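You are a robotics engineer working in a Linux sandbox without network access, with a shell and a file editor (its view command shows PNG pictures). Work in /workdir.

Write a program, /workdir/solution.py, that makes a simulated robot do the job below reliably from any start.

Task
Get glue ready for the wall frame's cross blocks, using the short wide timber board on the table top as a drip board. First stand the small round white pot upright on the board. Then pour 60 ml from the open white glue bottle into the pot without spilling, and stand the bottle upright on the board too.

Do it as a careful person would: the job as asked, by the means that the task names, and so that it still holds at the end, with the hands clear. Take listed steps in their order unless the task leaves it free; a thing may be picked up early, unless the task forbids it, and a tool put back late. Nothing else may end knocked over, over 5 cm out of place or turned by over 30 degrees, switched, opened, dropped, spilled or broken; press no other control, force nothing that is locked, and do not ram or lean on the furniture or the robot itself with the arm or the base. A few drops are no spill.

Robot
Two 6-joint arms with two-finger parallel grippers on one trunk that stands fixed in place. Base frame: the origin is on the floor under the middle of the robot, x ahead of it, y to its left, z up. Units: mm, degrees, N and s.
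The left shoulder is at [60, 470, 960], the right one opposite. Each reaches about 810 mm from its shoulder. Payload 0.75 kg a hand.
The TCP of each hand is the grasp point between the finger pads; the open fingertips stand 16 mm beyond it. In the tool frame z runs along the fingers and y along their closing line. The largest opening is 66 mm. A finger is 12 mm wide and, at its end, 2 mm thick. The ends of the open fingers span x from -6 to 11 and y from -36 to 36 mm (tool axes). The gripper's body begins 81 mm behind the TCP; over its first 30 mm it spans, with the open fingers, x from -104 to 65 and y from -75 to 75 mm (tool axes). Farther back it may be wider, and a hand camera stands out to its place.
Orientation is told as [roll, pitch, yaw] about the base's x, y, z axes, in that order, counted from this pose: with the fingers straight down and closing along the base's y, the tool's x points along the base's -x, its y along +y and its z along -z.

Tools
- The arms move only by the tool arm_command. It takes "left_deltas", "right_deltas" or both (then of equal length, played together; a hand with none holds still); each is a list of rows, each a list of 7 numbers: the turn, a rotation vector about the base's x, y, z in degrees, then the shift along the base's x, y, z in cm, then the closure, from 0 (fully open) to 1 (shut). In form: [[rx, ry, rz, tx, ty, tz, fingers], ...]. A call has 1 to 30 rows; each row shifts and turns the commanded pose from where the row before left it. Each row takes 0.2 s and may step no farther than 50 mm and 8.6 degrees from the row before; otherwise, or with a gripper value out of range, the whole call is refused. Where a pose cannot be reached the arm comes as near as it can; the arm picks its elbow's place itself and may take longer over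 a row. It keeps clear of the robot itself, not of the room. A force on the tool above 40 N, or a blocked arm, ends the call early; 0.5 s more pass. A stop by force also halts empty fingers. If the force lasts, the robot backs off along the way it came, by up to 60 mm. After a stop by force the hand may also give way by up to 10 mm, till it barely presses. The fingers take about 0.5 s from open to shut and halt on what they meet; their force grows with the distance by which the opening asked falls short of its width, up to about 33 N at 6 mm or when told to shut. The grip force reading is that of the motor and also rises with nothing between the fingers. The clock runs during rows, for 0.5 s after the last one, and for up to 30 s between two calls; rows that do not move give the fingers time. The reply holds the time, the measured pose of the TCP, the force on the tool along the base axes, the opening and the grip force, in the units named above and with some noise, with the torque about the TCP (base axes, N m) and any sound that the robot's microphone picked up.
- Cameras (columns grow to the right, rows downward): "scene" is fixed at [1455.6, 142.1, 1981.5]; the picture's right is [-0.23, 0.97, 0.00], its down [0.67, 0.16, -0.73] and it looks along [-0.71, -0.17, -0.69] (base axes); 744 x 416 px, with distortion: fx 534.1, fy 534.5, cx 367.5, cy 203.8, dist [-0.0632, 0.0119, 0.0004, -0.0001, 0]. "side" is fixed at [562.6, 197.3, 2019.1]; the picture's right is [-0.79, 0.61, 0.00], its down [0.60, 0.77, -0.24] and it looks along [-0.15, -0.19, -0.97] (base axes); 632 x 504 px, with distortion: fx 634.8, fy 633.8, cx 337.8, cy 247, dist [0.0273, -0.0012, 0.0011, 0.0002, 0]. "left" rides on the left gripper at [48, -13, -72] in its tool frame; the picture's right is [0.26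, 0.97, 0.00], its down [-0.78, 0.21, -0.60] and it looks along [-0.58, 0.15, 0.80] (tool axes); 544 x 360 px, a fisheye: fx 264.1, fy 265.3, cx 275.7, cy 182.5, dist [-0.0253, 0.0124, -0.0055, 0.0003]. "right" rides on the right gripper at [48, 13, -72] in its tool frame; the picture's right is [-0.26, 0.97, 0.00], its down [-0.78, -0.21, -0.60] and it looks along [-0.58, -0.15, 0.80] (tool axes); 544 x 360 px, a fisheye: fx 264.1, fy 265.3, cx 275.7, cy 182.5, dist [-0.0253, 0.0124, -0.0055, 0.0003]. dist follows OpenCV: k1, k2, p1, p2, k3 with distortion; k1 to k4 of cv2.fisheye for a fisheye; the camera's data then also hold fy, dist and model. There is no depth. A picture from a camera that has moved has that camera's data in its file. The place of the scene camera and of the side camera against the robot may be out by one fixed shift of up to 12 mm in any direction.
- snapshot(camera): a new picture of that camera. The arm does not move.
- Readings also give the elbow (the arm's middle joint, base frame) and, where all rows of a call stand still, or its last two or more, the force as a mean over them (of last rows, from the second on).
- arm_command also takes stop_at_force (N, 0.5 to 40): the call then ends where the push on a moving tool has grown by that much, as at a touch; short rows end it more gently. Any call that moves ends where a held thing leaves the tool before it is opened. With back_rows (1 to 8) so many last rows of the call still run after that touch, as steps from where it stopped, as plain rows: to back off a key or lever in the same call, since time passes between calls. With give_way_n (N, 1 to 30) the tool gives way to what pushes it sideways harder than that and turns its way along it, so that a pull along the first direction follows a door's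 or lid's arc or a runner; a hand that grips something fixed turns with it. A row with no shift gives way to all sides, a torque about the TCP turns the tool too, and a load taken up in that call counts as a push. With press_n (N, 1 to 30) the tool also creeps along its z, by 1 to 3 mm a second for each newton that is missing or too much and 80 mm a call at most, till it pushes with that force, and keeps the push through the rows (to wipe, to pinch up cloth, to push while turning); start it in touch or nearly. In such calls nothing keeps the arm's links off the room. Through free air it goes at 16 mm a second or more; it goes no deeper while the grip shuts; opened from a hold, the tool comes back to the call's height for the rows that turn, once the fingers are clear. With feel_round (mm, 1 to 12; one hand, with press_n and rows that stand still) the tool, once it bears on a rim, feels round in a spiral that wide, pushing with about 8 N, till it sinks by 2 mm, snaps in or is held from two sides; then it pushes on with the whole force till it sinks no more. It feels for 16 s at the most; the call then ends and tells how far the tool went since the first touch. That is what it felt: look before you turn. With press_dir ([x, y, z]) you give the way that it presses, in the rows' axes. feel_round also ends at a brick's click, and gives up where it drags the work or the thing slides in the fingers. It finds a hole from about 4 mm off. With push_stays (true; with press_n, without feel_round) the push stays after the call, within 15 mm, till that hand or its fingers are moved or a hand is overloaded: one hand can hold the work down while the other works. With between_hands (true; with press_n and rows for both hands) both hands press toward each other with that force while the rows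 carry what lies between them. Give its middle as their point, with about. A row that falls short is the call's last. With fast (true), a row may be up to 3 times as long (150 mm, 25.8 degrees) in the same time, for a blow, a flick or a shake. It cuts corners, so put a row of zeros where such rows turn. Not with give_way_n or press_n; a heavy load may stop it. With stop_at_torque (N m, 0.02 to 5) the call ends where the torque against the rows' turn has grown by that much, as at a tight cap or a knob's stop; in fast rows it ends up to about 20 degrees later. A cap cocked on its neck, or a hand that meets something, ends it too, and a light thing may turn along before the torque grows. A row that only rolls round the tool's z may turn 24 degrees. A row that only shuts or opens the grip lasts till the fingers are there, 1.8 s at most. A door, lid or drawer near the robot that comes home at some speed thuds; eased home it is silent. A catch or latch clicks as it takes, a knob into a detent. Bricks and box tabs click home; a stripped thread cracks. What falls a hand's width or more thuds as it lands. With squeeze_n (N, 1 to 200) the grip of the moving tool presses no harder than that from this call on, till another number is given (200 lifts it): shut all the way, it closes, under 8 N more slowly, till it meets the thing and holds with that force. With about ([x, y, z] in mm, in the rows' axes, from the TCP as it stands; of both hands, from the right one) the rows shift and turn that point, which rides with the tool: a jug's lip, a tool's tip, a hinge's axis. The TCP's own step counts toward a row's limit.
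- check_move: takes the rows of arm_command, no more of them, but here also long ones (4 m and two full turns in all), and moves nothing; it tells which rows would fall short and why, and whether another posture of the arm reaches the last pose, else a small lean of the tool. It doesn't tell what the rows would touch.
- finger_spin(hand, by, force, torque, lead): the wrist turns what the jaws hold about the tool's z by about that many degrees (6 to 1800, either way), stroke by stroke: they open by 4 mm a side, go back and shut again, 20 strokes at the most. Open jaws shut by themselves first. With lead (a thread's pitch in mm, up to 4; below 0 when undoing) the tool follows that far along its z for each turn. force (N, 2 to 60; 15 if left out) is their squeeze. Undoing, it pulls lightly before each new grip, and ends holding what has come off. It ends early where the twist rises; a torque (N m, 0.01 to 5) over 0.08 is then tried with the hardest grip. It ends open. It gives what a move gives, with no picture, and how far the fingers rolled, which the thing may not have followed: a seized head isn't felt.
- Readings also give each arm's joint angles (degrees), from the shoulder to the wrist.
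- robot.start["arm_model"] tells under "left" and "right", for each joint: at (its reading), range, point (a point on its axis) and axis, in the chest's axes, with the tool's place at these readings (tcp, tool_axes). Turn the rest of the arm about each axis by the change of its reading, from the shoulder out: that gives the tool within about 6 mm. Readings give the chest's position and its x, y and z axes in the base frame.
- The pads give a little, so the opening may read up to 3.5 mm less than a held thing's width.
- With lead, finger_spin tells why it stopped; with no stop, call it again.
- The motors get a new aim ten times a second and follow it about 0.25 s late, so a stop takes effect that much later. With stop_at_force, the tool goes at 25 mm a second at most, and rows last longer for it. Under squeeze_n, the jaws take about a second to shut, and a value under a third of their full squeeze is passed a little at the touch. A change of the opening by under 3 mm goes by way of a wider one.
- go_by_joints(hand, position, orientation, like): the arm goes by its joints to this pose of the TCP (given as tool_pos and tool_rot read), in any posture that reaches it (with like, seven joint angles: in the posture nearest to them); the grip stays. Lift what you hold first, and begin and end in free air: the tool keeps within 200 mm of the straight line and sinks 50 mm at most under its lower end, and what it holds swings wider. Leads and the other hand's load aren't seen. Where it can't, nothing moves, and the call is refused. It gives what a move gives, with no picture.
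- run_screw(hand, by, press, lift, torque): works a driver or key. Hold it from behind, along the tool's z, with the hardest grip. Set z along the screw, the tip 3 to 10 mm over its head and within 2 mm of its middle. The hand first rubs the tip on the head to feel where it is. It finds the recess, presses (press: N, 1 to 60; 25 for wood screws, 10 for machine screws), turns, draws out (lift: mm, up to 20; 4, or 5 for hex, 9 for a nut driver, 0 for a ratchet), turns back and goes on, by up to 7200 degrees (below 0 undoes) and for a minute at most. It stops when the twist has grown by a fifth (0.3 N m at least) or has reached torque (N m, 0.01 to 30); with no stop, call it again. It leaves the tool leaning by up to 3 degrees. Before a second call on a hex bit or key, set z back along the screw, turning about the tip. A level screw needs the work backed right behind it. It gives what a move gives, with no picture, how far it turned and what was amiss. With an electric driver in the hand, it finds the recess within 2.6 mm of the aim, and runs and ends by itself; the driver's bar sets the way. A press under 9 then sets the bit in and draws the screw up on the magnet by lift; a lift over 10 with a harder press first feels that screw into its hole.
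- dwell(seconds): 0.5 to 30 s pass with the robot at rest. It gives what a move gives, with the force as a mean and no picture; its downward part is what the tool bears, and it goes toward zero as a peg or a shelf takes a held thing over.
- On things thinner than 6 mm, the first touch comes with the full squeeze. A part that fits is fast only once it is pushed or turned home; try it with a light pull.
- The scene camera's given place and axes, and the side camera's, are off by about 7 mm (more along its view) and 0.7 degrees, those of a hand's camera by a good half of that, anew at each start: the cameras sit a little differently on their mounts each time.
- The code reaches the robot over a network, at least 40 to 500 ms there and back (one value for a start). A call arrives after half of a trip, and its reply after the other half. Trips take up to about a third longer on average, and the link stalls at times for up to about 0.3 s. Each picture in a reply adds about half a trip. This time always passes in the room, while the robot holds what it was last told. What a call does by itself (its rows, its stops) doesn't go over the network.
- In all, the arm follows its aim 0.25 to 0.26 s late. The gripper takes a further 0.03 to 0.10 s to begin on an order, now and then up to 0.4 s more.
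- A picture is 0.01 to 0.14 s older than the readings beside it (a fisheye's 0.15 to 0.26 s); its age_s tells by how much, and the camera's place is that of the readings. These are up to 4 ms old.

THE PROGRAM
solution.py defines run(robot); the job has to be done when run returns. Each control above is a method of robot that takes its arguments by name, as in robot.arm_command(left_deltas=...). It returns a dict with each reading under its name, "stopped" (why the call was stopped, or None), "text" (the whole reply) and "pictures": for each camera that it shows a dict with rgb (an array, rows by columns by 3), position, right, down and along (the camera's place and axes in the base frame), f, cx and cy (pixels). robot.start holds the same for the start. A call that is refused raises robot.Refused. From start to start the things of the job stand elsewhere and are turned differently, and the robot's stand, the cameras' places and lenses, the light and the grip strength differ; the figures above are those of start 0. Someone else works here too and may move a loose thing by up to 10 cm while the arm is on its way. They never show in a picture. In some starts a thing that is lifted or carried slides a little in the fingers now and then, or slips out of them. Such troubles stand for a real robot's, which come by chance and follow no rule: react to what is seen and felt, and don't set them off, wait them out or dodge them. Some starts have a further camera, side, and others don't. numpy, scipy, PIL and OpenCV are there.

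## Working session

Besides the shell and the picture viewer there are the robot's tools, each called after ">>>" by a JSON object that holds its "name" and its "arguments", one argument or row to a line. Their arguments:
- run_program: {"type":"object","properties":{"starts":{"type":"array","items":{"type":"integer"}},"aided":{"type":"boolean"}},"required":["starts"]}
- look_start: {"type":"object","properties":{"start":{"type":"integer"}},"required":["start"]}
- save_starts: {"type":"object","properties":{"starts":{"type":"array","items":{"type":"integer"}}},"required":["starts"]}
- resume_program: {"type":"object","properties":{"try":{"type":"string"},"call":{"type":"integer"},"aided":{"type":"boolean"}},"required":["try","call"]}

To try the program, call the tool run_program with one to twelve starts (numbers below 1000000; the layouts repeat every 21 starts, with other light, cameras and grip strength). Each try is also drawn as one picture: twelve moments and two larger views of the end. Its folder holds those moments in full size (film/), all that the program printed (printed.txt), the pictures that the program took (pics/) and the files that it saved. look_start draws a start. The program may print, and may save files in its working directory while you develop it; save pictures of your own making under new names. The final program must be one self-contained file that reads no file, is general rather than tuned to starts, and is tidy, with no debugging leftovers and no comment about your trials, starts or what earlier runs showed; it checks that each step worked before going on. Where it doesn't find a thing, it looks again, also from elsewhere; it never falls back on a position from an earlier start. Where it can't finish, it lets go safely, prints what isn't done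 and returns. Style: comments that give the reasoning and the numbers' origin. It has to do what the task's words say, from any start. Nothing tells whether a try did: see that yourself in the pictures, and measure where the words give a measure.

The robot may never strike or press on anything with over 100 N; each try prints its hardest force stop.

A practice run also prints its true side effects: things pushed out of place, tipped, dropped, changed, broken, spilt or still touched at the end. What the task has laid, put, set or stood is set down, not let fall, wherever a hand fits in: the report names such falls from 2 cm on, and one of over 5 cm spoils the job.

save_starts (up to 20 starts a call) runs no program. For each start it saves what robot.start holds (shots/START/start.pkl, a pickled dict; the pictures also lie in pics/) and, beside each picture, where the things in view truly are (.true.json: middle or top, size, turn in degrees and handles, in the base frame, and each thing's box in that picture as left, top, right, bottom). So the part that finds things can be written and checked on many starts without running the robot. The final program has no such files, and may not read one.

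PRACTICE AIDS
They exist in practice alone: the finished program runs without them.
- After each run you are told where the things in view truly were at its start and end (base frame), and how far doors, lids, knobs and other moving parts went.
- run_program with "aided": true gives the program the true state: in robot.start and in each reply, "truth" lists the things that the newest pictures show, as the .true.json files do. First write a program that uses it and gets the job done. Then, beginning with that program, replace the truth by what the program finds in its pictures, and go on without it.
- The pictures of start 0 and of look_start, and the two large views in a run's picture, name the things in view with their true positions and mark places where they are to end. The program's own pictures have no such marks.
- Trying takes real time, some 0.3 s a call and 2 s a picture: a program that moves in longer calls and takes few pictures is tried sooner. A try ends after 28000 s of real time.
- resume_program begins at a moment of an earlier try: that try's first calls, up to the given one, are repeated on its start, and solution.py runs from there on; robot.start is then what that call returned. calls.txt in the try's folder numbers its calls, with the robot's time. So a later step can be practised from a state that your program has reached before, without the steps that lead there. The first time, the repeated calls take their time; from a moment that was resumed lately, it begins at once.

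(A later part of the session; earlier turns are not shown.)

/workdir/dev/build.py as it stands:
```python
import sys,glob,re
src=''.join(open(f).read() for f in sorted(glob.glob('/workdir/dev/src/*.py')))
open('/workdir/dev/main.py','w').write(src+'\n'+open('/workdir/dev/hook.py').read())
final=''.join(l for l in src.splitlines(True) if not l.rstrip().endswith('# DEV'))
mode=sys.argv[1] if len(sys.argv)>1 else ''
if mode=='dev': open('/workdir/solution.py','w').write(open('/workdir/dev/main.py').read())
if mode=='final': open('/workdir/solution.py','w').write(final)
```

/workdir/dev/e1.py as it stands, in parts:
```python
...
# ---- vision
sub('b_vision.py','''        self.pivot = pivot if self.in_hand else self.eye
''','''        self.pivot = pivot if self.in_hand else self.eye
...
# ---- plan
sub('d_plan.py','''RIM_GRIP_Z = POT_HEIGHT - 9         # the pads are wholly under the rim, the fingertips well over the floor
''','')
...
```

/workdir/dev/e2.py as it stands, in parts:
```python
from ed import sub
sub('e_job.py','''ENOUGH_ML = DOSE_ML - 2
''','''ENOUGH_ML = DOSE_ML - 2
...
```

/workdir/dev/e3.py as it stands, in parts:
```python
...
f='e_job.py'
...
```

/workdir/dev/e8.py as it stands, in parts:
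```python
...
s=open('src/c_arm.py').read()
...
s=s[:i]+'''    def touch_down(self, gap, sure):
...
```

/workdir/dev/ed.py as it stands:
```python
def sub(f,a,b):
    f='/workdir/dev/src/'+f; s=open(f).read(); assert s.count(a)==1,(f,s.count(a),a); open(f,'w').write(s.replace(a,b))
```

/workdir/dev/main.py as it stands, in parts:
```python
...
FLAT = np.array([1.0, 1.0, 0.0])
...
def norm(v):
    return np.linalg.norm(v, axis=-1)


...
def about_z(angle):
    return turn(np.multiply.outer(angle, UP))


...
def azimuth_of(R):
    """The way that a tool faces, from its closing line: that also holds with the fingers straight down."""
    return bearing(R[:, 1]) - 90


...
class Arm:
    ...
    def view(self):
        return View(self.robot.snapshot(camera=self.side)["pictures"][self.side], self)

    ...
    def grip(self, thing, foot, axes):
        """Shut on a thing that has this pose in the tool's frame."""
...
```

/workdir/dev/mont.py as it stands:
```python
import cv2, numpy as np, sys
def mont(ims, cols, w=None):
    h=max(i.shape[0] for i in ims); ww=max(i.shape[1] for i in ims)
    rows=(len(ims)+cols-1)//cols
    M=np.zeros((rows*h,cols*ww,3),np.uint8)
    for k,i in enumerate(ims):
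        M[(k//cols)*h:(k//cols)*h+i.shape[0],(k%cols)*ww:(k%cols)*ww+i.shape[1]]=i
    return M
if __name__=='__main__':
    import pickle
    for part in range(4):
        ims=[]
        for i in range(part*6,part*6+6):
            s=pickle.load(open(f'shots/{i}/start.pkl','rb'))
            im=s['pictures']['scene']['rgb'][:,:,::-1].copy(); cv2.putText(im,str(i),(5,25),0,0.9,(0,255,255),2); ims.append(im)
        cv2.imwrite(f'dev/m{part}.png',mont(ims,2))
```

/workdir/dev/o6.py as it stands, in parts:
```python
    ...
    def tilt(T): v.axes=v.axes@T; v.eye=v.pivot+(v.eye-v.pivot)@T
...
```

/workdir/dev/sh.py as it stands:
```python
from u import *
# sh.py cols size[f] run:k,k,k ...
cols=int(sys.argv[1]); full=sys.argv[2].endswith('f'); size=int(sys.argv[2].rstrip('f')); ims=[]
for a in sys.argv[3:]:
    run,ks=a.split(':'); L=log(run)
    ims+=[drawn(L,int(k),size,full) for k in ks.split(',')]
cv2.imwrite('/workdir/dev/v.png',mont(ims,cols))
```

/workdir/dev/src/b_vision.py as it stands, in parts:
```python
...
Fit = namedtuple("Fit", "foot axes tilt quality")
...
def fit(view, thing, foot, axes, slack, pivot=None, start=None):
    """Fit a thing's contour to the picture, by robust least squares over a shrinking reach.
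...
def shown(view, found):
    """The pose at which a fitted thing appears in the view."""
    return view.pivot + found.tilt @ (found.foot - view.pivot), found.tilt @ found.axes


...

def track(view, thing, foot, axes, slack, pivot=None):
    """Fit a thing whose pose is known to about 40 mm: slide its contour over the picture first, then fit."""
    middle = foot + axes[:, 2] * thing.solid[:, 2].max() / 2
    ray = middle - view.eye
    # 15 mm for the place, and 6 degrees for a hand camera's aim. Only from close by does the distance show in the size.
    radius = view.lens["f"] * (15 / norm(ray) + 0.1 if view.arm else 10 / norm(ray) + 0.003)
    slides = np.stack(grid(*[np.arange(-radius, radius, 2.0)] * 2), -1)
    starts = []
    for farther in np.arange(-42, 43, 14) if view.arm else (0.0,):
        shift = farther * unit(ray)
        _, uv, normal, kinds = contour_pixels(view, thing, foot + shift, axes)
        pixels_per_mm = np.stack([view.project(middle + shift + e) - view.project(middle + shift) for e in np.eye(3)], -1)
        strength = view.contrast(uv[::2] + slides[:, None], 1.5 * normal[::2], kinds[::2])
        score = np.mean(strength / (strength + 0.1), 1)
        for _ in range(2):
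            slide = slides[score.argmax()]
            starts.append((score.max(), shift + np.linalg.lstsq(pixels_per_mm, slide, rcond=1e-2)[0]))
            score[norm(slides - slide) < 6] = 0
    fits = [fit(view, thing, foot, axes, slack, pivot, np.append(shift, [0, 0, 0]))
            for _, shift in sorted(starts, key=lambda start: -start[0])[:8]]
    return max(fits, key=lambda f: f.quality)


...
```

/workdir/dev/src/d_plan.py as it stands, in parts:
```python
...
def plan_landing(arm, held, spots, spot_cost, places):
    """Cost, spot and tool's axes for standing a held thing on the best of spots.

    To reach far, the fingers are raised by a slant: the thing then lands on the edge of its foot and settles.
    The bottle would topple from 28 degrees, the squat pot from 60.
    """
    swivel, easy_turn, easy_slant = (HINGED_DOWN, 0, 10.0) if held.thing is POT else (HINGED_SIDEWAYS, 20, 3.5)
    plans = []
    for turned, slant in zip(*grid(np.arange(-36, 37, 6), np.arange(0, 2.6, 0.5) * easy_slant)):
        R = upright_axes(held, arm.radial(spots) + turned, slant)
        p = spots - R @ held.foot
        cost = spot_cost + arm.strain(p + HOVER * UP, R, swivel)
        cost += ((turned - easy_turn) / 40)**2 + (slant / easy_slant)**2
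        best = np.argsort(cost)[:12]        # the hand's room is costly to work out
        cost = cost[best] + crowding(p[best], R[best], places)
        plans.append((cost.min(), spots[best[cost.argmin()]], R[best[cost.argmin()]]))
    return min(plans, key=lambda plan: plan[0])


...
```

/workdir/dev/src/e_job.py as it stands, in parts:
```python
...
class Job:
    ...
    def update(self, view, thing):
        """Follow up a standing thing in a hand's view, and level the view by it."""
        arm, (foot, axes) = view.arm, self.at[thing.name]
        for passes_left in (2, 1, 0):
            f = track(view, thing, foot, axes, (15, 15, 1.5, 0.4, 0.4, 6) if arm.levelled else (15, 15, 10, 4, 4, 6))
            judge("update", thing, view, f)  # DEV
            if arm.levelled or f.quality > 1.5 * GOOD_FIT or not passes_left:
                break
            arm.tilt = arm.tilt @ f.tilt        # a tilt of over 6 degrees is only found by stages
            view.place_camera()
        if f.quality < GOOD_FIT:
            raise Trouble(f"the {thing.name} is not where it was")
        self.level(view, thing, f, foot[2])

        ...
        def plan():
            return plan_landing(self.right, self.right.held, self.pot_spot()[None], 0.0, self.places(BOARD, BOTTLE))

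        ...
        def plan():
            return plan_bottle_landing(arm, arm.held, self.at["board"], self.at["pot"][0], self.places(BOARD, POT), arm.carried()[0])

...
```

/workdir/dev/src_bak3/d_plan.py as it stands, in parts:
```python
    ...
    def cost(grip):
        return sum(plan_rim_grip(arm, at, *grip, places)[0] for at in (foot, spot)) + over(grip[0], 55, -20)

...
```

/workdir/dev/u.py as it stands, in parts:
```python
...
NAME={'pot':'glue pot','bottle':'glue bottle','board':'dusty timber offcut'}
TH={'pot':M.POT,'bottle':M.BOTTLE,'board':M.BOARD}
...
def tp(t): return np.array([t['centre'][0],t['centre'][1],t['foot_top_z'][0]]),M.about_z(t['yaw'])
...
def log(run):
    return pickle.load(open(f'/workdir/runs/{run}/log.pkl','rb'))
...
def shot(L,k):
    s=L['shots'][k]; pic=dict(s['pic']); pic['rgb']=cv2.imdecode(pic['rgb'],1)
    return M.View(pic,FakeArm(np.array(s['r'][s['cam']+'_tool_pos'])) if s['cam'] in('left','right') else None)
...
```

View /workdir/dev/v.png

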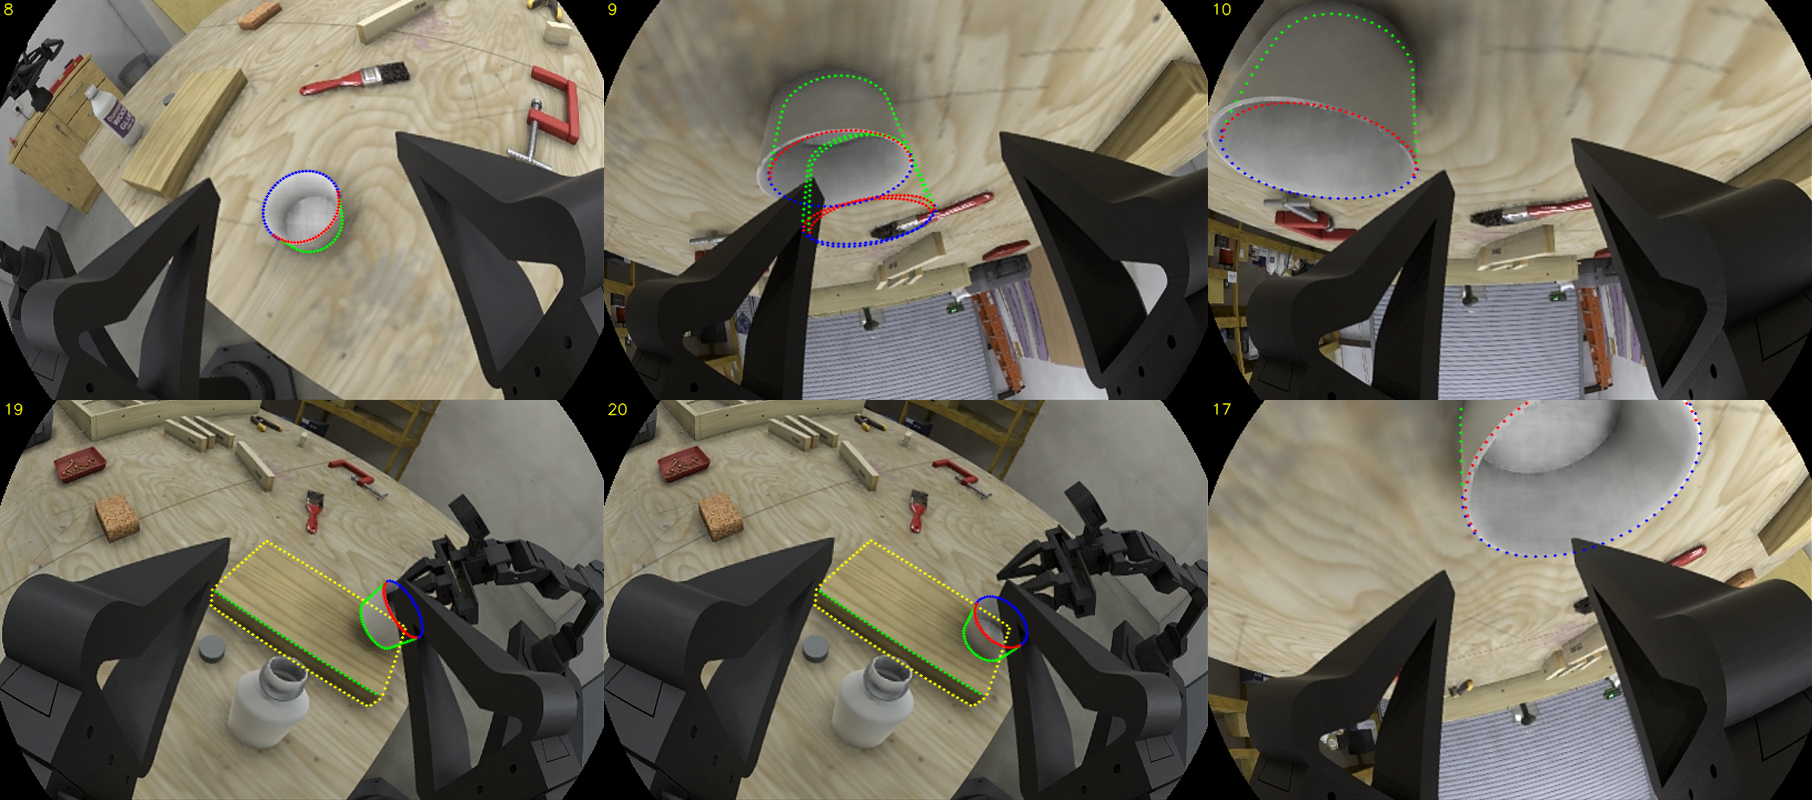

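```bash
cd /workdir/dev; cat > k1.py <<'E'
from u import *
import os
from scipy.spatial.transform import Rotation
rows=[]
for d in sorted(glob.glob('/workdir/runs/02*')):
    run=os.path.basename(d)
    if not os.path.exists(d+'/log.pkl'): continue
    L=log(run); last=None; plan=None
    for e in L['trace']:
        if e[0]=='fit' and e[2].startswith('held'): last=e
        if e[0]=='note' and e[2][0]=='set_down': plan=e[2]
        if e[0]=='note' and e[2][0]=='touch at': touch=e[2]
        if e[0]=='note' and e[2][0]=='STANDS' and last is not None and last[3]==e[2][1] and plan:
            nm=NAME[last[3]]; s0=L['shots'][last[1]]; s1=L['shots'][e[1]-1]; side='right' if last[3]=='pot' else 'left'
            if not s0['truth']: continue
            R=Rotation.from_euler('xyz',s0['r'][side+'_tool_rot'],degrees=True).as_matrix()@M.FINGERS_DOWN
            A=M.about_z(M.azimuth_of(R)); t0,t1=s0['truth'][nm],s1['truth'][nm]
            F=M.Fit(*last[7]); ax=(F.tilt@F.axes)[:,2]; h=22.5 if last[3]=='pot' else 84
            f0=np.array(t0['centre'])-h*ax; f1=tp(t1)[0]
            pl={plan[i]:plan[i+1] for i in range(2,len(plan)-1) if isinstance(plan[i],str)}
            print(run,last[3],'tilt',t0['tilt'],'axis',(ax@A)[:2]*57,'moved(fwd,left)',((f1-f0)@A)[:2],'resid',(plan[1]@A)[:2],'margin plan/true %.0f %.0f'%(pl['margin'],e[2][5]),'spare %.0f'%e[2][3],'touch %.0f %.0f'%(touch[1],touch[2]))
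            last=None
E
python3 k1.py > k1.txt; grep " pot " k1.txt | sort -k4 -n; grep " bottle " k1.txt | sort -k4 -n
```

```text
Traceback (most recent call last):
  File "/workdir/dev/k1.py", line 21, in <module>
    print(run,last[3],'tilt',t0['tilt'],'axis',(ax@A)[:2]*57,'moved(fwd,left)',((f1-f0)@A)[:2],'resid',(plan[1]@A)[:2],'margin plan/true %.0f %.0f'%(pl['margin'],e[2][5]),'spare %.0f'%e[2][3],'touch %.0f %.0f'%(touch[1],touch[2]))
                                                                                                                                                                                                ~~~~~~~~~~~~~~~~~^~~~~~~~~~~~~~~~~~~~
TypeError: only length-1 arrays can be converted to Python scalars
```

```bash
cd /workdir/dev; sed -i "s/'touch %.0f %.0f'%(touch\[1\],touch\[2\])/'touch %.0f'%touch[1]/" k1.py; python3 k1.py > k1.txt; grep " pot " k1.txt | sort -k4 -n; grep " bottle " k1.txt | sort -k4 -n
```

```text
025_start6 pot tilt 1 axis [ 0.1 -0. ] moved(fwd,left) [4.9 1.1] resid [0.7 0.3] margin plan/true 52 46 spare 11 touch -6
020_start6 pot tilt 2 axis [-0.2 -0.2] moved(fwd,left) [2.7 0.2] resid [-2.8  0.5] margin plan/true 52 53 spare 18 touch 6
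021_start18 pot tilt 2 axis [ 0.1 -0.5] moved(fwd,left) [2.8 0.3] resid [ 1.1 -2.1] margin plan/true 55 54 spare 19 touch 1
026_start48 pot tilt 2 axis [-0.2 -0. ] moved(fwd,left) [3.3 2.4] resid [1.4 2.6] margin plan/true 52 48 spare 12 touch -7
026_start57 pot tilt 2 axis [-0.3  0.3] moved(fwd,left) [1.2 0.7] resid [-0.3  1. ] margin plan/true 52 51 spare 17 touch -2
021_start7 pot tilt 3 axis [-0.   0.4] moved(fwd,left) [3.5 1.2] resid [-3.3 -2.7] margin plan/true 67 67 spare 32 touch 4
023_start8 pot tilt 3 axis [ 0.2 -0.4] moved(fwd,left) [0.7 0.7] resid [1.9 0.7] margin plan/true 70 67 spare 32 touch -8
020_start13 pot tilt 4 axis [0.2 0.5] moved(fwd,left) [ 4.4 -0.9] resid [-3.1 -3.7] margin plan/true 60 60 spare 27 touch 7
021_start3 pot tilt 4 axis [-4.7  0.1] moved(fwd,left) [-1.4  0.9] resid [ 0.7 -0. ] margin plan/true 62 66 spare 32 touch 4
020_start14 pot tilt 5 axis [-5.1 -0.3] moved(fwd,left) [0.6 0.9] resid [1.  2.9] margin plan/true 55 55 spare 21 touch 6
022_start15 pot tilt 5 axis [1.4 0.8] moved(fwd,left) [ 4.2 -0.1] resid [ 2.6 -3.7] margin plan/true 55 57 spare 22 touch 13
025_start3 pot tilt 5 axis [-5.4 -1.3] moved(fwd,left) [-0.8  2.2] resid [0.3 0.8] margin plan/true 62 60 spare 26 touch -1
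020_start15 pot tilt 6 axis [-6.7  0.2] moved(fwd,left) [-1.1  1.7] resid [-2.  -0.1] margin plan/true 55 55 spare 21 touch 5
020_start9 pot tilt 6 axis [-6.  -0.8] moved(fwd,left) [-1.  0.] resid [-0.1  0.4] margin plan/true 52 48 spare 13 touch 8
022_start3 pot tilt 6 axis [-5.5 -0.8] moved(fwd,left) [ 3.2 -0.6] resid [-1.3 -0.8] margin plan/true 62 64 spare 30 touch 4
026_start45 pot tilt 6 axis [-5.5  0.3] moved(fwd,left) [-0.8 -0.1] resid [ 0.4 -1. ] margin plan/true 63 59 spare 24 touch -5
021_start15 pot tilt 8 axis [-7.9  0.7] moved(fwd,left) [-4.4 -0.2] resid [-4.9 -3.4] margin plan/true 55 55 spare 20 touch 5
025_start15 pot tilt 8 axis [-7.3 -0.1] moved(fwd,left) [-4.7  0.8] resid [-2.9  3.2] margin plan/true 55 57 spare 23 touch 1
024_start17 pot tilt 9 axis [-7.8  2.6] moved(fwd,left) [-3.9  0.4] resid [-3.8  1.1] margin plan/true 62 63 spare 28 touch 3
025_start11 pot tilt 9 axis [-10.4  -0.3] moved(fwd,left) [-0.7  1.2] resid [-0.2 -1.5] margin plan/true 70 66 spare 30 touch -7
024_start11 pot tilt 10 axis [-11.1  -0.4] moved(fwd,left) [0.6 0.1] resid [-2.8 -0.8] margin plan/true 70 69 spare 32 touch 2
026_start53 pot tilt 10 axis [-11.   -0.6] moved(fwd,left) [-3.9  1.1] resid [-1.5 -0.4] margin plan/true 70 66 spare 30 touch -4
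020_start2 pot tilt 11 axis [-11.9  -1.1] moved(fwd,left) [-3.4 -1. ] resid [-4.4 -3.4] margin plan/true 70 67 spare 32 touch -0
022_start1 pot tilt 11 axis [-10.1  -1.3] moved(fwd,left) [-1.2 -1.6] resid [-0.8 -3.5] margin plan/true 70 68 spare 31 touch 4
025_start1 pot tilt 11 axis [-11.    1.1] moved(fwd,left) [-3.5  1. ] resid [-2.8  0.9] margin plan/true 70 69 spare 33 touch -1
026_start10 pot tilt 12 axis [-12.4  -0.1] moved(fwd,left) [-2.7 -0.3] resid [-0.6  0.3] margin plan/true 53 51 spare 15 touch -6
021_start12 pot tilt 13 axis [-10.5  -0.7] moved(fwd,left) [-4.7 -2.4] resid [1.3 0.8] margin plan/true 60 44 spare 15 touch 5
021_start4 pot tilt 14 axis [-15.2   0.3] moved(fwd,left) [-8.2  0.6] resid [-1.9 -3.9] margin plan/true 60 51 spare 15 touch 3
021_start20 pot tilt 15 axis [-15.1   0.1] moved(fwd,left) [-4.3 -1.1] resid [-2.5 -1.7] margin plan/true 52 47 spare 11 touch 8
023_start10 pot tilt 15 axis [-14.6   0.4] moved(fwd,left) [-4.4 -3.2] resid [ 0.7 -2.1] margin plan/true 60 53 spare 17 touch 5
024_start10 pot tilt 15 axis [-14.6  -0.9] moved(fwd,left) [-13.    0.1] resid [-2.9 -3.3] margin plan/true 53 41 spare 4 touch 7
026_start43 pot tilt 15 axis [-14.8  -0.8] moved(fwd,left) [-2.3 -2.1] resid [ 0.2 -4.8] margin plan/true 63 62 spare 27 touch -2
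021_start19 pot tilt 16 axis [-14.9  -1. ] moved(fwd,left) [-6.1 -6.2] resid [-1.4 -1. ] margin plan/true 53 43 spare 5 touch 2
022_start19 pot tilt 16 axis [-14.8  -0.7] moved(fwd,left) [-5.3 -3. ] resid [-3.  -0.9] margin plan/true 52 45 spare 5 touch 3
024_start16 pot tilt 16 axis [-15.5  -0.9] moved(fwd,left) [-6.6 -1.3] resid [-3.6 -4. ] margin plan/true 68 66 spare 29 touch 0
025_start10 pot tilt 20 axis [-19.1  -1.6] moved(fwd,left) [-6.9  5.2] resid [-0.1 -0.5] margin plan/true 52 42 spare 7 touch 3
026_start10 pot tilt 21 axis [-19.9  -0.7] moved(fwd,left) [-19.2   2.5] resid [ 0.1 -2.1] margin plan/true 52 32 spare -4 touch -2
023_start8 bottle tilt 0 axis [-0.3  0.3] moved(fwd,left) [-0.4  0.5] resid [-0.1  4.4] margin plan/true 60 67 spare 35 touch -6
020_start13 bottle tilt 1 axis [-1.9  0.8] moved(fwd,left) [-2.1  3.2] resid [2.2 0. ] margin plan/true 48 50 spare 18 touch -3
021_start12 bottle tilt 1 axis [0.2 0.4] moved(fwd,left) [ 0.7 -1.4] resid [-0.5  1.6] margin plan/true 63 64 spare 32 touch -1
021_start4 bottle tilt 1 axis [0.2 1.7] moved(fwd,left) [-2.7  1.8] resid [1.8 1.8] margin plan/true 70 65 spare 43 touch -1
022_start15 bottle tilt 1 axis [2.1 0.5] moved(fwd,left) [-28.4   1.9] resid [5.3 1.9] margin plan/true 45 26 spare -34 touch 19
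022_start3 bottle tilt 1 axis [0.2 0. ] moved(fwd,left) [0.4 1.4] resid [-0.2  0.8] margin plan/true 52 52 spare 23 touch 5
025_start11 bottle tilt 1 axis [ 0.8 -0.3] moved(fwd,left) [ 1.5 -1.4] resid [ 3. -3.] margin plan/true 63 64 spare 32 touch -2
026_start53 bottle tilt 1 axis [ 1.2 -0.1] moved(fwd,left) [ 2.  -1.1] resid [2.9 1.4] margin plan/true 63 66 spare 35 touch -3
020_start14 bottle tilt 2 axis [-0.8  0.8] moved(fwd,left) [0.6 2.1] resid [-0.1  1.2] margin plan/true 53 58 spare 26 touch -2
021_start18 bottle tilt 2 axis [-1.7  1.6] moved(fwd,left) [-1.1  2.1] resid [0.8 3.2] margin plan/true 45 49 spare 20 touch 19
021_start20 bottle tilt 2 axis [-1.9  0.6] moved(fwd,left) [-0.4  3.1] resid [ 0.4 -0.8] margin plan/true 62 65 spare 35 touch 0
021_start7 bottle tilt 2 axis [-1.8  0.8] moved(fwd,left) [-1.   3.8] resid [-3.2  4.1] margin plan/true 55 63 spare 29 touch -5
022_start19 bottle tilt 2 axis [-0.9 -0.5] moved(fwd,left) [-4.4 -0.4] resid [-2.3  0.4] margin plan/true 70 70 spare 38 touch -3
024_start11 bottle tilt 2 axis [ 0.4 -1.9] moved(fwd,left) [ 1.5 -2.6] resid [1.6 1.6] margin plan/true 62 65 spare 34 touch -1
024_start17 bottle tilt 2 axis [ 0.5 -0.5] moved(fwd,left) [0.1 0. ] resid [0.1 2.8] margin plan/true 52 51 spare 20 touch 4
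025_start10 bottle tilt 2 axis [-2.8  1.7] moved(fwd,left) [0.9 0.4] resid [ 0.2 -1.7] margin plan/true 55 57 spare 23 touch 1
026_start10 bottle tilt 2 axis [-1.2 -0.4] moved(fwd,left) [0.4 1.4] resid [ 3.3 -3.5] margin plan/true 55 56 spare 21 touch -4
020_start2 bottle tilt 3 axis [-4.  -1.9] moved(fwd,left) [-2.5 -3.8] resid [-0.3  2.3] margin plan/true 60 62 spare 33 touch 0
021_start19 bottle tilt 3 axis [-1.4 -1.4] moved(fwd,left) [-2.7  0.9] resid [-0.4  0. ] margin plan/true 62 64 spare 32 touch 0
022_start1 bottle tilt 3 axis [ 0.5 -0.3] moved(fwd,left) [0.2 3.9] resid [ 1.3 -0.2] margin plan/true 53 51 spare 18 touch 5
025_start1 bottle tilt 3 axis [-0.1 -0.3] moved(fwd,left) [0.7 3.7] resid [1.1 3.6] margin plan/true 52 48 spare 18 touch 2
025_start15 bottle tilt 3 axis [-0.3  0.3] moved(fwd,left) [-2.9  5. ] resid [1.8 1.8] margin plan/true 38 34 spare 5 touch -0
025_start3 bottle tilt 3 axis [ 0.6 -0.1] moved(fwd,left) [-0.6  5.1] resid [1.1 0.9] margin plan/true 53 49 spare 21 touch 3
026_start45 bottle tilt 3 axis [-1.5 -1.2] moved(fwd,left) [-2.8  1.8] resid [ 0.6 -5.8] margin plan/true 52 56 spare 26 touch -5
020_start6 bottle tilt 4 axis [-4.  -0.2] moved(fwd,left) [-3.2  4. ] resid [-0.9 -2.7] margin plan/true 40 43 spare 7 touch 3
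022_start15 bottle tilt 4 axis [-2.3 -0.9] moved(fwd,left) [1.8 3.5] resid [-3.  5.] margin plan/true 40 38 spare 13 touch 9
024_start10 bottle tilt 4 axis [-2.8  0. ] moved(fwd,left) [-1.   2.7] resid [ 2.3 -2.3] margin plan/true 55 58 spare 28 touch -3
024_start16 bottle tilt 4 axis [-2.4 -0.4] moved(fwd,left) [1.3 0.8] resid [ 1.2 -1.2] margin plan/true 62 66 spare 34 touch -2
026_start43 bottle tilt 4 axis [ 0.1 -0.1] moved(fwd,left) [-0.7  6.6] resid [0.6 1. ] margin plan/true 52 49 spare 21 touch -1
025_start6 bottle tilt 5 axis [-7.7 -0.3] moved(fwd,left) [-6.2  2.1] resid [-4.   3.7] margin plan/true 40 47 spare 14 touch -4
026_start48 bottle tilt 6 axis [-7.6 -0. ] moved(fwd,left) [-5.2  2.1] resid [-2.7  1.9] margin plan/true 40 47 spare 12 touch -4
026_start57 bottle tilt 6 axis [-6.2 -1.4] moved(fwd,left) [-1.5  6.2] resid [1.4 1.7] margin plan/true 40 45 spare 4 touch -5
020_start9 bottle tilt 7 axis [-9.7  0.9] moved(fwd,left) [-7.3  5.8] resid [-1.7 -0.7] margin plan/true 40 40 spare 7 touch -0
```

```bash
cd /workdir/dev; cat reg.py; echo ------; cat reg2.py; echo -----; cat t5.py; grep -h "update \(pot\|bottle\|board\)" ../runs/02[3-6]*/notes.txt | awk '$6<0.33' | cut -c1-140
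```

```text
# replay standing-thing fits from the raw view, old against new tracker
from u import *
import main_old as O
def run(runs):
  for run in runs:
    L=log(run)
    done=set()
    for e in L['trace']:
        if e[0]!='fit' or e[2].startswith(('held','confirm')): continue
        k,name=e[1],e[3]; s=L['shots'][k]
        key=(name,s['cam'],tuple(np.round(np.array(s['r'][s['cam']+'_tool_pos'])/10)))
        if key in done: continue
        done.add(key)
        t=s['truth'].get(NAME[name]); 
        if not t or t['tilt']>3: continue
        p,R=tp(t); p=p+[10,-8,0]
        v=shot(L,k); vo=O.View(v.lens,v.arm)
        t0=time.time(); f=M.track(v,TH[name],p,R,(15,15,10,4,4,6)); t1=time.time()
        g=O.track(vo,{'pot':O.POT,'board':O.BOARD,'bottle':O.BOTTLE}[name],p,R,(15,15,10,4,4,6)); t2=time.time()
        d=M.norm(M.shown(v,f)[0]-M.shown(v,M.Fit(*g))[0])
        print('*' if d>4 else ' ',run,k,name,'new q %.2f'%f.quality,f.foot-p,M.turn_of(f.tilt)[:2],'old q %.2f'%g.quality,g.foot-p,M.turn_of(g.tilt)[:2],'d %.1f'%d,'%.2f %.2f'%(t1-t0,t2-t1),flush=True)
run(sys.argv[1:])
------
# board fits from the raw view against the pot's own fit in the same picture
from u import *
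import main_old as O
rng=np.random.default_rng(0)
ims=[]
for run in sys.argv[2:]:
    L=log(run); done=set()
    for e in L['trace']:
        if e[0]!='fit' or e[3]!='board': continue
        k=e[1]; s=L['shots'][k]
        key=(s['cam'],tuple(np.round(np.array(s['r'][s['cam']+'_tool_pos'])/10)))
        if key in done: continue
        done.add(key)
        p,R=tp(s['truth'][NAME['board']]); v=shot(L,k); vo=O.View(v.lens,v.arm)
        out=[]
        for X,vv in ((M,v),(O,vo)):
            fs=[X.track(vv,X.BOARD,p+d,R,(15,15,10,4,4,6)) for d in ([10,-8,0],[-10,10,0])]
            P=[X.shown(vv,f) for f in fs]
            pp,_=tp(s['truth'][NAME['pot']]); dz=np.nan
            if s['truth'][NAME['pot']]['tilt']<2 and pp[2]==938:
                Pp=P[0][0]+P[0][1]@R.T@(pp-p)      # where the pot should show
                g=X.track(vv,X.POT,Pp,P[0][1],(15,15,15,1,1,1)); dz=(X.shown(vv,g)[0]-Pp)
            out.append('q %.2f %.2f d %4.1f %s %s pot %s'%(fs[0].quality,fs[1].quality,M.norm(P[0][0]-P[1][0]),fs[0].foot-p,M.turn_of(fs[0].tilt)[:2],dz))
            if X is M: ims.append(overlay(v,[(M.BOARD,*P[0])],400,'%s %d'%(run,k)))
        print(run,k,'%-85s'%out[0],'| old',out[1],flush=True)
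cv2.imwrite(sys.argv[1],mont(ims,5))
-----
from u import *
import io; M._OUT=io.StringIO()
class Rb: pass
for i in range(21):
    rb=Rb(); rb.start=start(i); R_,L_=M.Arm(rb,'right'),M.Arm(rb,'left'); th=truth(i); b=tp(th[NAME['board']]); po=tp(th['glue pot']); bo=tp(th['glue bottle'])
    spot=M.choose_pot_spot(b,R_,L_,[(M.BOTTLE,*bo)]); o=[]
    for arm,pl,st in ((L_,b[0],M.BOARD_LOOK),(R_,po[0],M.CLOSE_LOOK),(L_,bo[0],M.CLOSE_LOOK),(R_,spot,M.GLUE_LOOK),(R_,b[0],M.BOARD_LOOK)):
        p,R,sw=M.plan_overlook(arm,pl,st); q=arm.solve(p,R,sw)
        o.append('t%2d s%d c%.1f %s'%(abs(M.wrap(M.bearing(R[:,2])-arm.radial(pl))),M.norm(arm.wrist(p,R)),arm.strain(p,R,sw),np.round(q[3:]).astype(int)))
    print(i,' | '.join(o))
[113] update bottle #17 q 0.24 err [-17.3  18.3  -8. ] yaw 5.48 tilt [-0.9  0.6]
[215] update bottle #27 q 0.25 err [5.9 7.4 6.6] yaw 8.31 tilt [-3.3  0.3]
[198] update bottle #24 q 0.32 err [ 4.6  3.2 -0.1] yaw -3.54 tilt [1.5 2.7]
[42] update pot #8 q 0.32 err [-3.6 -1.2  4.3] yaw  tilt [ 1.  -1.9]
[46] update pot #9 q 0.15 err [36.7 46.5 10.9] yaw  tilt [-1.9 -2.4]
[46] update pot #9 q 0.14 err [37.9 51.7  6.6] yaw  tilt [-3.2 -2.2]
[46] update pot #9 q 0.25 err [  7.1  32.9 -13.3] yaw  tilt [2.4 0.7]
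```

```bash
cd /workdir/dev; python3 - <<'E'
from ed import sub
sub('b_vision.py','''def track(view, thing, foot, axes, slack, pivot=None):
    """Fit a thing whose pose is known to about 40 mm: slide its contour over the picture first, then fit."""''','''def track(view, thing, foot, axes, slack, pivot=None, spread=1.0):
    """Fit a thing whose pose is known to about spread times 40 mm: slide its contour over the picture first, then fit."""''')
sub('b_vision.py','radius = view.lens["f"] * (15','radius = spread * view.lens["f"] * (15')
sub('e_job.py','''            f = track(view, thing, foot, axes, (15, 15, 1.5, 0.4, 0.4, 6) if arm.levelled else (15, 15, 10, 4, 4, 6))
''','''            f = track(view, thing, foot, axes, slack, spread=spread)
''')
sub('e_job.py','''        for passes_left in (2, 1, 0):
''','''        # After a turn of the wrist the hand's errors are new ones, and they may lie opposite to the old.
        slack, spread = ((15, 15, 1.5, 0.4, 0.4, 6), 1.0) if arm.levelled else ((20, 20, 12, 4, 4, 6), 1.7)
        for passes_left in (2, 1, 0):
''')
sub('d_plan.py','''    To reach far, the fingers are raised by a slant: the thing then lands on the edge of its foot and settles.
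    The bottle would topple from 28 degrees, the squat pot from 60.
''','''    To reach far, the fingers are raised by a slant: the thing then lands on the edge of its foot and rights itself,
    about a point halfway up to the grip. The bottle would topple from 28 degrees, the squat pot from 60.
''')
sub('d_plan.py','''        p = spots - R @ held.foot
''','''        feet = spots + (held.foot @ held.axes[:, 2]) / 2 * (R @ held.axes[:, 2]) * FLAT
        p = feet - R @ held.foot
''')
sub('d_plan.py','plans.append((cost.min(), spots[best[cost.argmin()]], R[best[cost.argmin()]]))','plans.append((cost.min(), feet[best[cost.argmin()]], R[best[cost.argmin()]]))')
sub('d_plan.py','''"""Cost, spot and tool's axes for standing a held thing on the best of spots.''','''"""Cost, place of the foot and tool's axes for standing a held thing on the best of spots.''')
E
python3 build.py; cat > k2.py <<'E'
from u import *
import os
M.note=lambda *a:None
rng=np.random.default_rng(0); res={1.0:[],1.7:[]}
for d in sorted(glob.glob('/workdir/runs/02[3-6]*')):
    run=os.path.basename(d); L=log(run); done=set()
    for e in L['trace']:
        if e[0]!='fit' or e[2]!='update' or e[3]=='board': continue
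        k=e[1]; s=L['shots'][k]
        if k in done or (e[3]=='pot' and s['r']['left_gripper_width']<55): continue
        done.add(k)
        v=shot(L,k); v.pivot,v.eye,v.axes=e[4:7]; F=M.Fit(*e[7]); th=TH[e[3]]
        if F.quality<.2: st=tp(s['truth'][NAME[e[3]]])[0]+[8,16,0]
        for rep in range(3):
            dd=rng.normal(0,[16,16,10]); start=F.foot+dd if F.quality>.2 else st
            o=[]
            for sp,sl in ((1.0,(15,15,10,4,4,6)),(1.7,(20,20,12,4,4,6))):
                t=time.time(); f=M.track(v,th,start,F.axes,sl,spread=sp); dist=M.norm(M.shown(v,f)[0]-M.shown(v,F)[0]); res[sp].append((dist,f.quality,time.time()-t)); o.append('d %.0f q %.2f'%(dist,f.quality))
            if max(res[1.0][-1][0],res[1.7][-1][0])>6: print(run,k,e[3],dd,'%.2f'%F.quality,o)
for sp,r in res.items(): r=np.array(r); print(sp,len(r),(r[:,0]>6).sum(),r.mean(0))
E
time python3 k2.py
```

```text
023_start10 36 bottle [28.8 21.   3.6] 0.45 ['d 8 q 0.45', 'd 1 q 0.49']
023_start10 45 bottle [25.3 21.1  6.3] 0.44 ['d 12 q 0.44', 'd 0 q 0.47']
024_start11 17 bottle [ 49.1  -1.2 -20.2] 0.24 ['d 39 q 0.13', 'd 26 q 0.15']
024_start11 17 bottle [-10.4  10.8  -5. ] 0.24 ['d 6 q 0.31', 'd 8 q 0.30']
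024_start11 26 bottle [21.8 16.  -1.5] 0.45 ['d 6 q 0.46', 'd 7 q 0.46']
024_start11 27 bottle [-20.1 -18.9 -17.7] 0.25 ['d 19 q 0.34', 'd 19 q 0.34']
024_start11 27 bottle [-15.4 -49.7 -11.4] 0.25 ['d 50 q 0.13', 'd 7 q 0.16']
024_start11 27 bottle [20.8 -5.5  8.5] 0.25 ['d 9 q 0.24', 'd 20 q 0.22']
024_start17 13 bottle [-60.4   4.2  -0.3] 0.41 ['d 35 q 0.30', 'd 23 q 0.33']
025_start10 10 pot [-22.   32.    9.5] 0.43 ['d 28 q 0.21', 'd 0 q 0.43']
025_start10 67 bottle [-23.   33.9 -13.4] 0.40 ['d 37 q 0.27', 'd 1 q 0.44']
025_start3 16 bottle [ -4.  -62.4   4.6] 0.45 ['d 87 q 0.23', 'd 84 q 0.24']
026_start10 9 pot [-2.1 20.8 -9.7] 0.15 ['d 48 q 0.43', 'd 48 q 0.43']
026_start10 9 pot [ 30.8  30.1 -17.1] 0.15 ['d 48 q 0.43', 'd 48 q 0.43']
026_start10 9 pot [-2.3  5.5 -7.6] 0.15 ['d 48 q 0.43', 'd 48 q 0.43']
026_start53 16 bottle [-1.7 23.2 -5.2] 0.42 ['d 16 q 0.25', 'd 1 q 0.44']
026_start53 16 bottle [15.6 -5.7  7.5] 0.42 ['d 0 q 0.44', 'd 23 q 0.31']
1.0 231 16 [3.  0.4 0.3]
1.7 231 12 [2.4 0.4 0.5]
real	2m55.902s
user	3m16.144s
sys	0m13.790s
```

```bash
cd /workdir/dev; python3 sh.py 3 400f 024_start11:16,17,27 026_start53:15,16,17; grep -n "bottle" ../runs/024_start11/notes.txt | head -24 | cut -c1-150
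```

```text
3:[2] located bottle [1.2 7.  0. ] [0.31, 0.3]
26:[77] inspect [0.39, 0.39] bottle #14 q 0.32 err [25.  11.4  6.2] yaw 1.17 tilt [-7.   1.7]
28:[88] inspect [0.4, 0.39] bottle #15 q 0.34 err [0.1 7.3 4.4] yaw 4.25 tilt [-6.9  1.4]
30:[88] plan bottle [  0.1 326.2  20. ]
31:[110] update bottle #16 q 0.43 err [18.2 30.6  5.3] yaw 4.66 tilt [-7.6  0.6]
32:[113] update bottle #17 q 0.24 err [-17.3  18.3  -8. ] yaw 5.48 tilt [-0.9  0.6]
37:[123] TROUBLE the bottle has slid in the fingers
41:[157] located bottle [1.7 6.5 0. ] [0.33, 0.29]
50:[185] inspect [0.37, 0.37, 0.37] bottle #24 q 0.31 err [24.1 10.9  6.5] yaw 0.12 tilt [-6.9  1.6]
52:[193] inspect [0.38, 0.38, 0.2] bottle #25 q 0.33 err [4.  8.2 3.9] yaw 6.14 tilt [-7.7  1.3]
54:[193] plan bottle [  0.1 -33.9  20. ]
55:[212] update bottle #26 q 0.45 err [14.1 30.8  3.7] yaw 8.74 tilt [-7.3  0.7]
56:[215] update bottle #27 q 0.25 err [5.9 7.4 6.6] yaw 8.31 tilt [-3.3  0.3]
69:[246] held 0 bottle #35 q 0.52 err [29. 85.  9.] yaw -0.12 tilt [  1.9 -11.3]
73:[249] held 0 bottle #37 q 0.5 err [32.9 89.  17.9] yaw -0.63 tilt [-0.5 -2.2]
77:[251] held 0 bottle #39 q 0.49 err [39.  91.7 18.7] yaw 0.96 tilt [0.9 0.6]
81:[253] held 0 bottle #41 q 0.46 err [42.5 93.8 21.1] yaw 1.0 tilt [1.  1.2]
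85:[255] held 0 bottle #43 q 0.45 err [42.6 95.6 21.4] yaw 0.48 tilt [0.7 0.7]
89:[257] held 0 bottle #45 q 0.44 err [43.4 92.8 24.2] yaw 1.39 tilt [0.3 1.9]
93:[259] held 0 bottle #47 q 0.43 err [43.9 91.6 24.3] yaw 0.88 tilt [0.5 0.8]
97:[261] held 0 bottle #49 q 0.42 err [45.5 94.8 22. ] yaw 0.63 tilt [ 0.5 -1.2]
101:[263] held 0 bottle #51 q 0.39 err [46.3 93.  26.2] yaw 0.88 tilt [0.1 1.4]
105:[265] held 0 bottle #53 q 0.37 err [49.2 92.9 23.2] yaw 1.08 tilt [1.2 0.2]
109:[268] held 0 bottle #55 q 0.41 err [43.6 89.8 28.8] yaw 1.02 tilt [-1.8  0.5]
```

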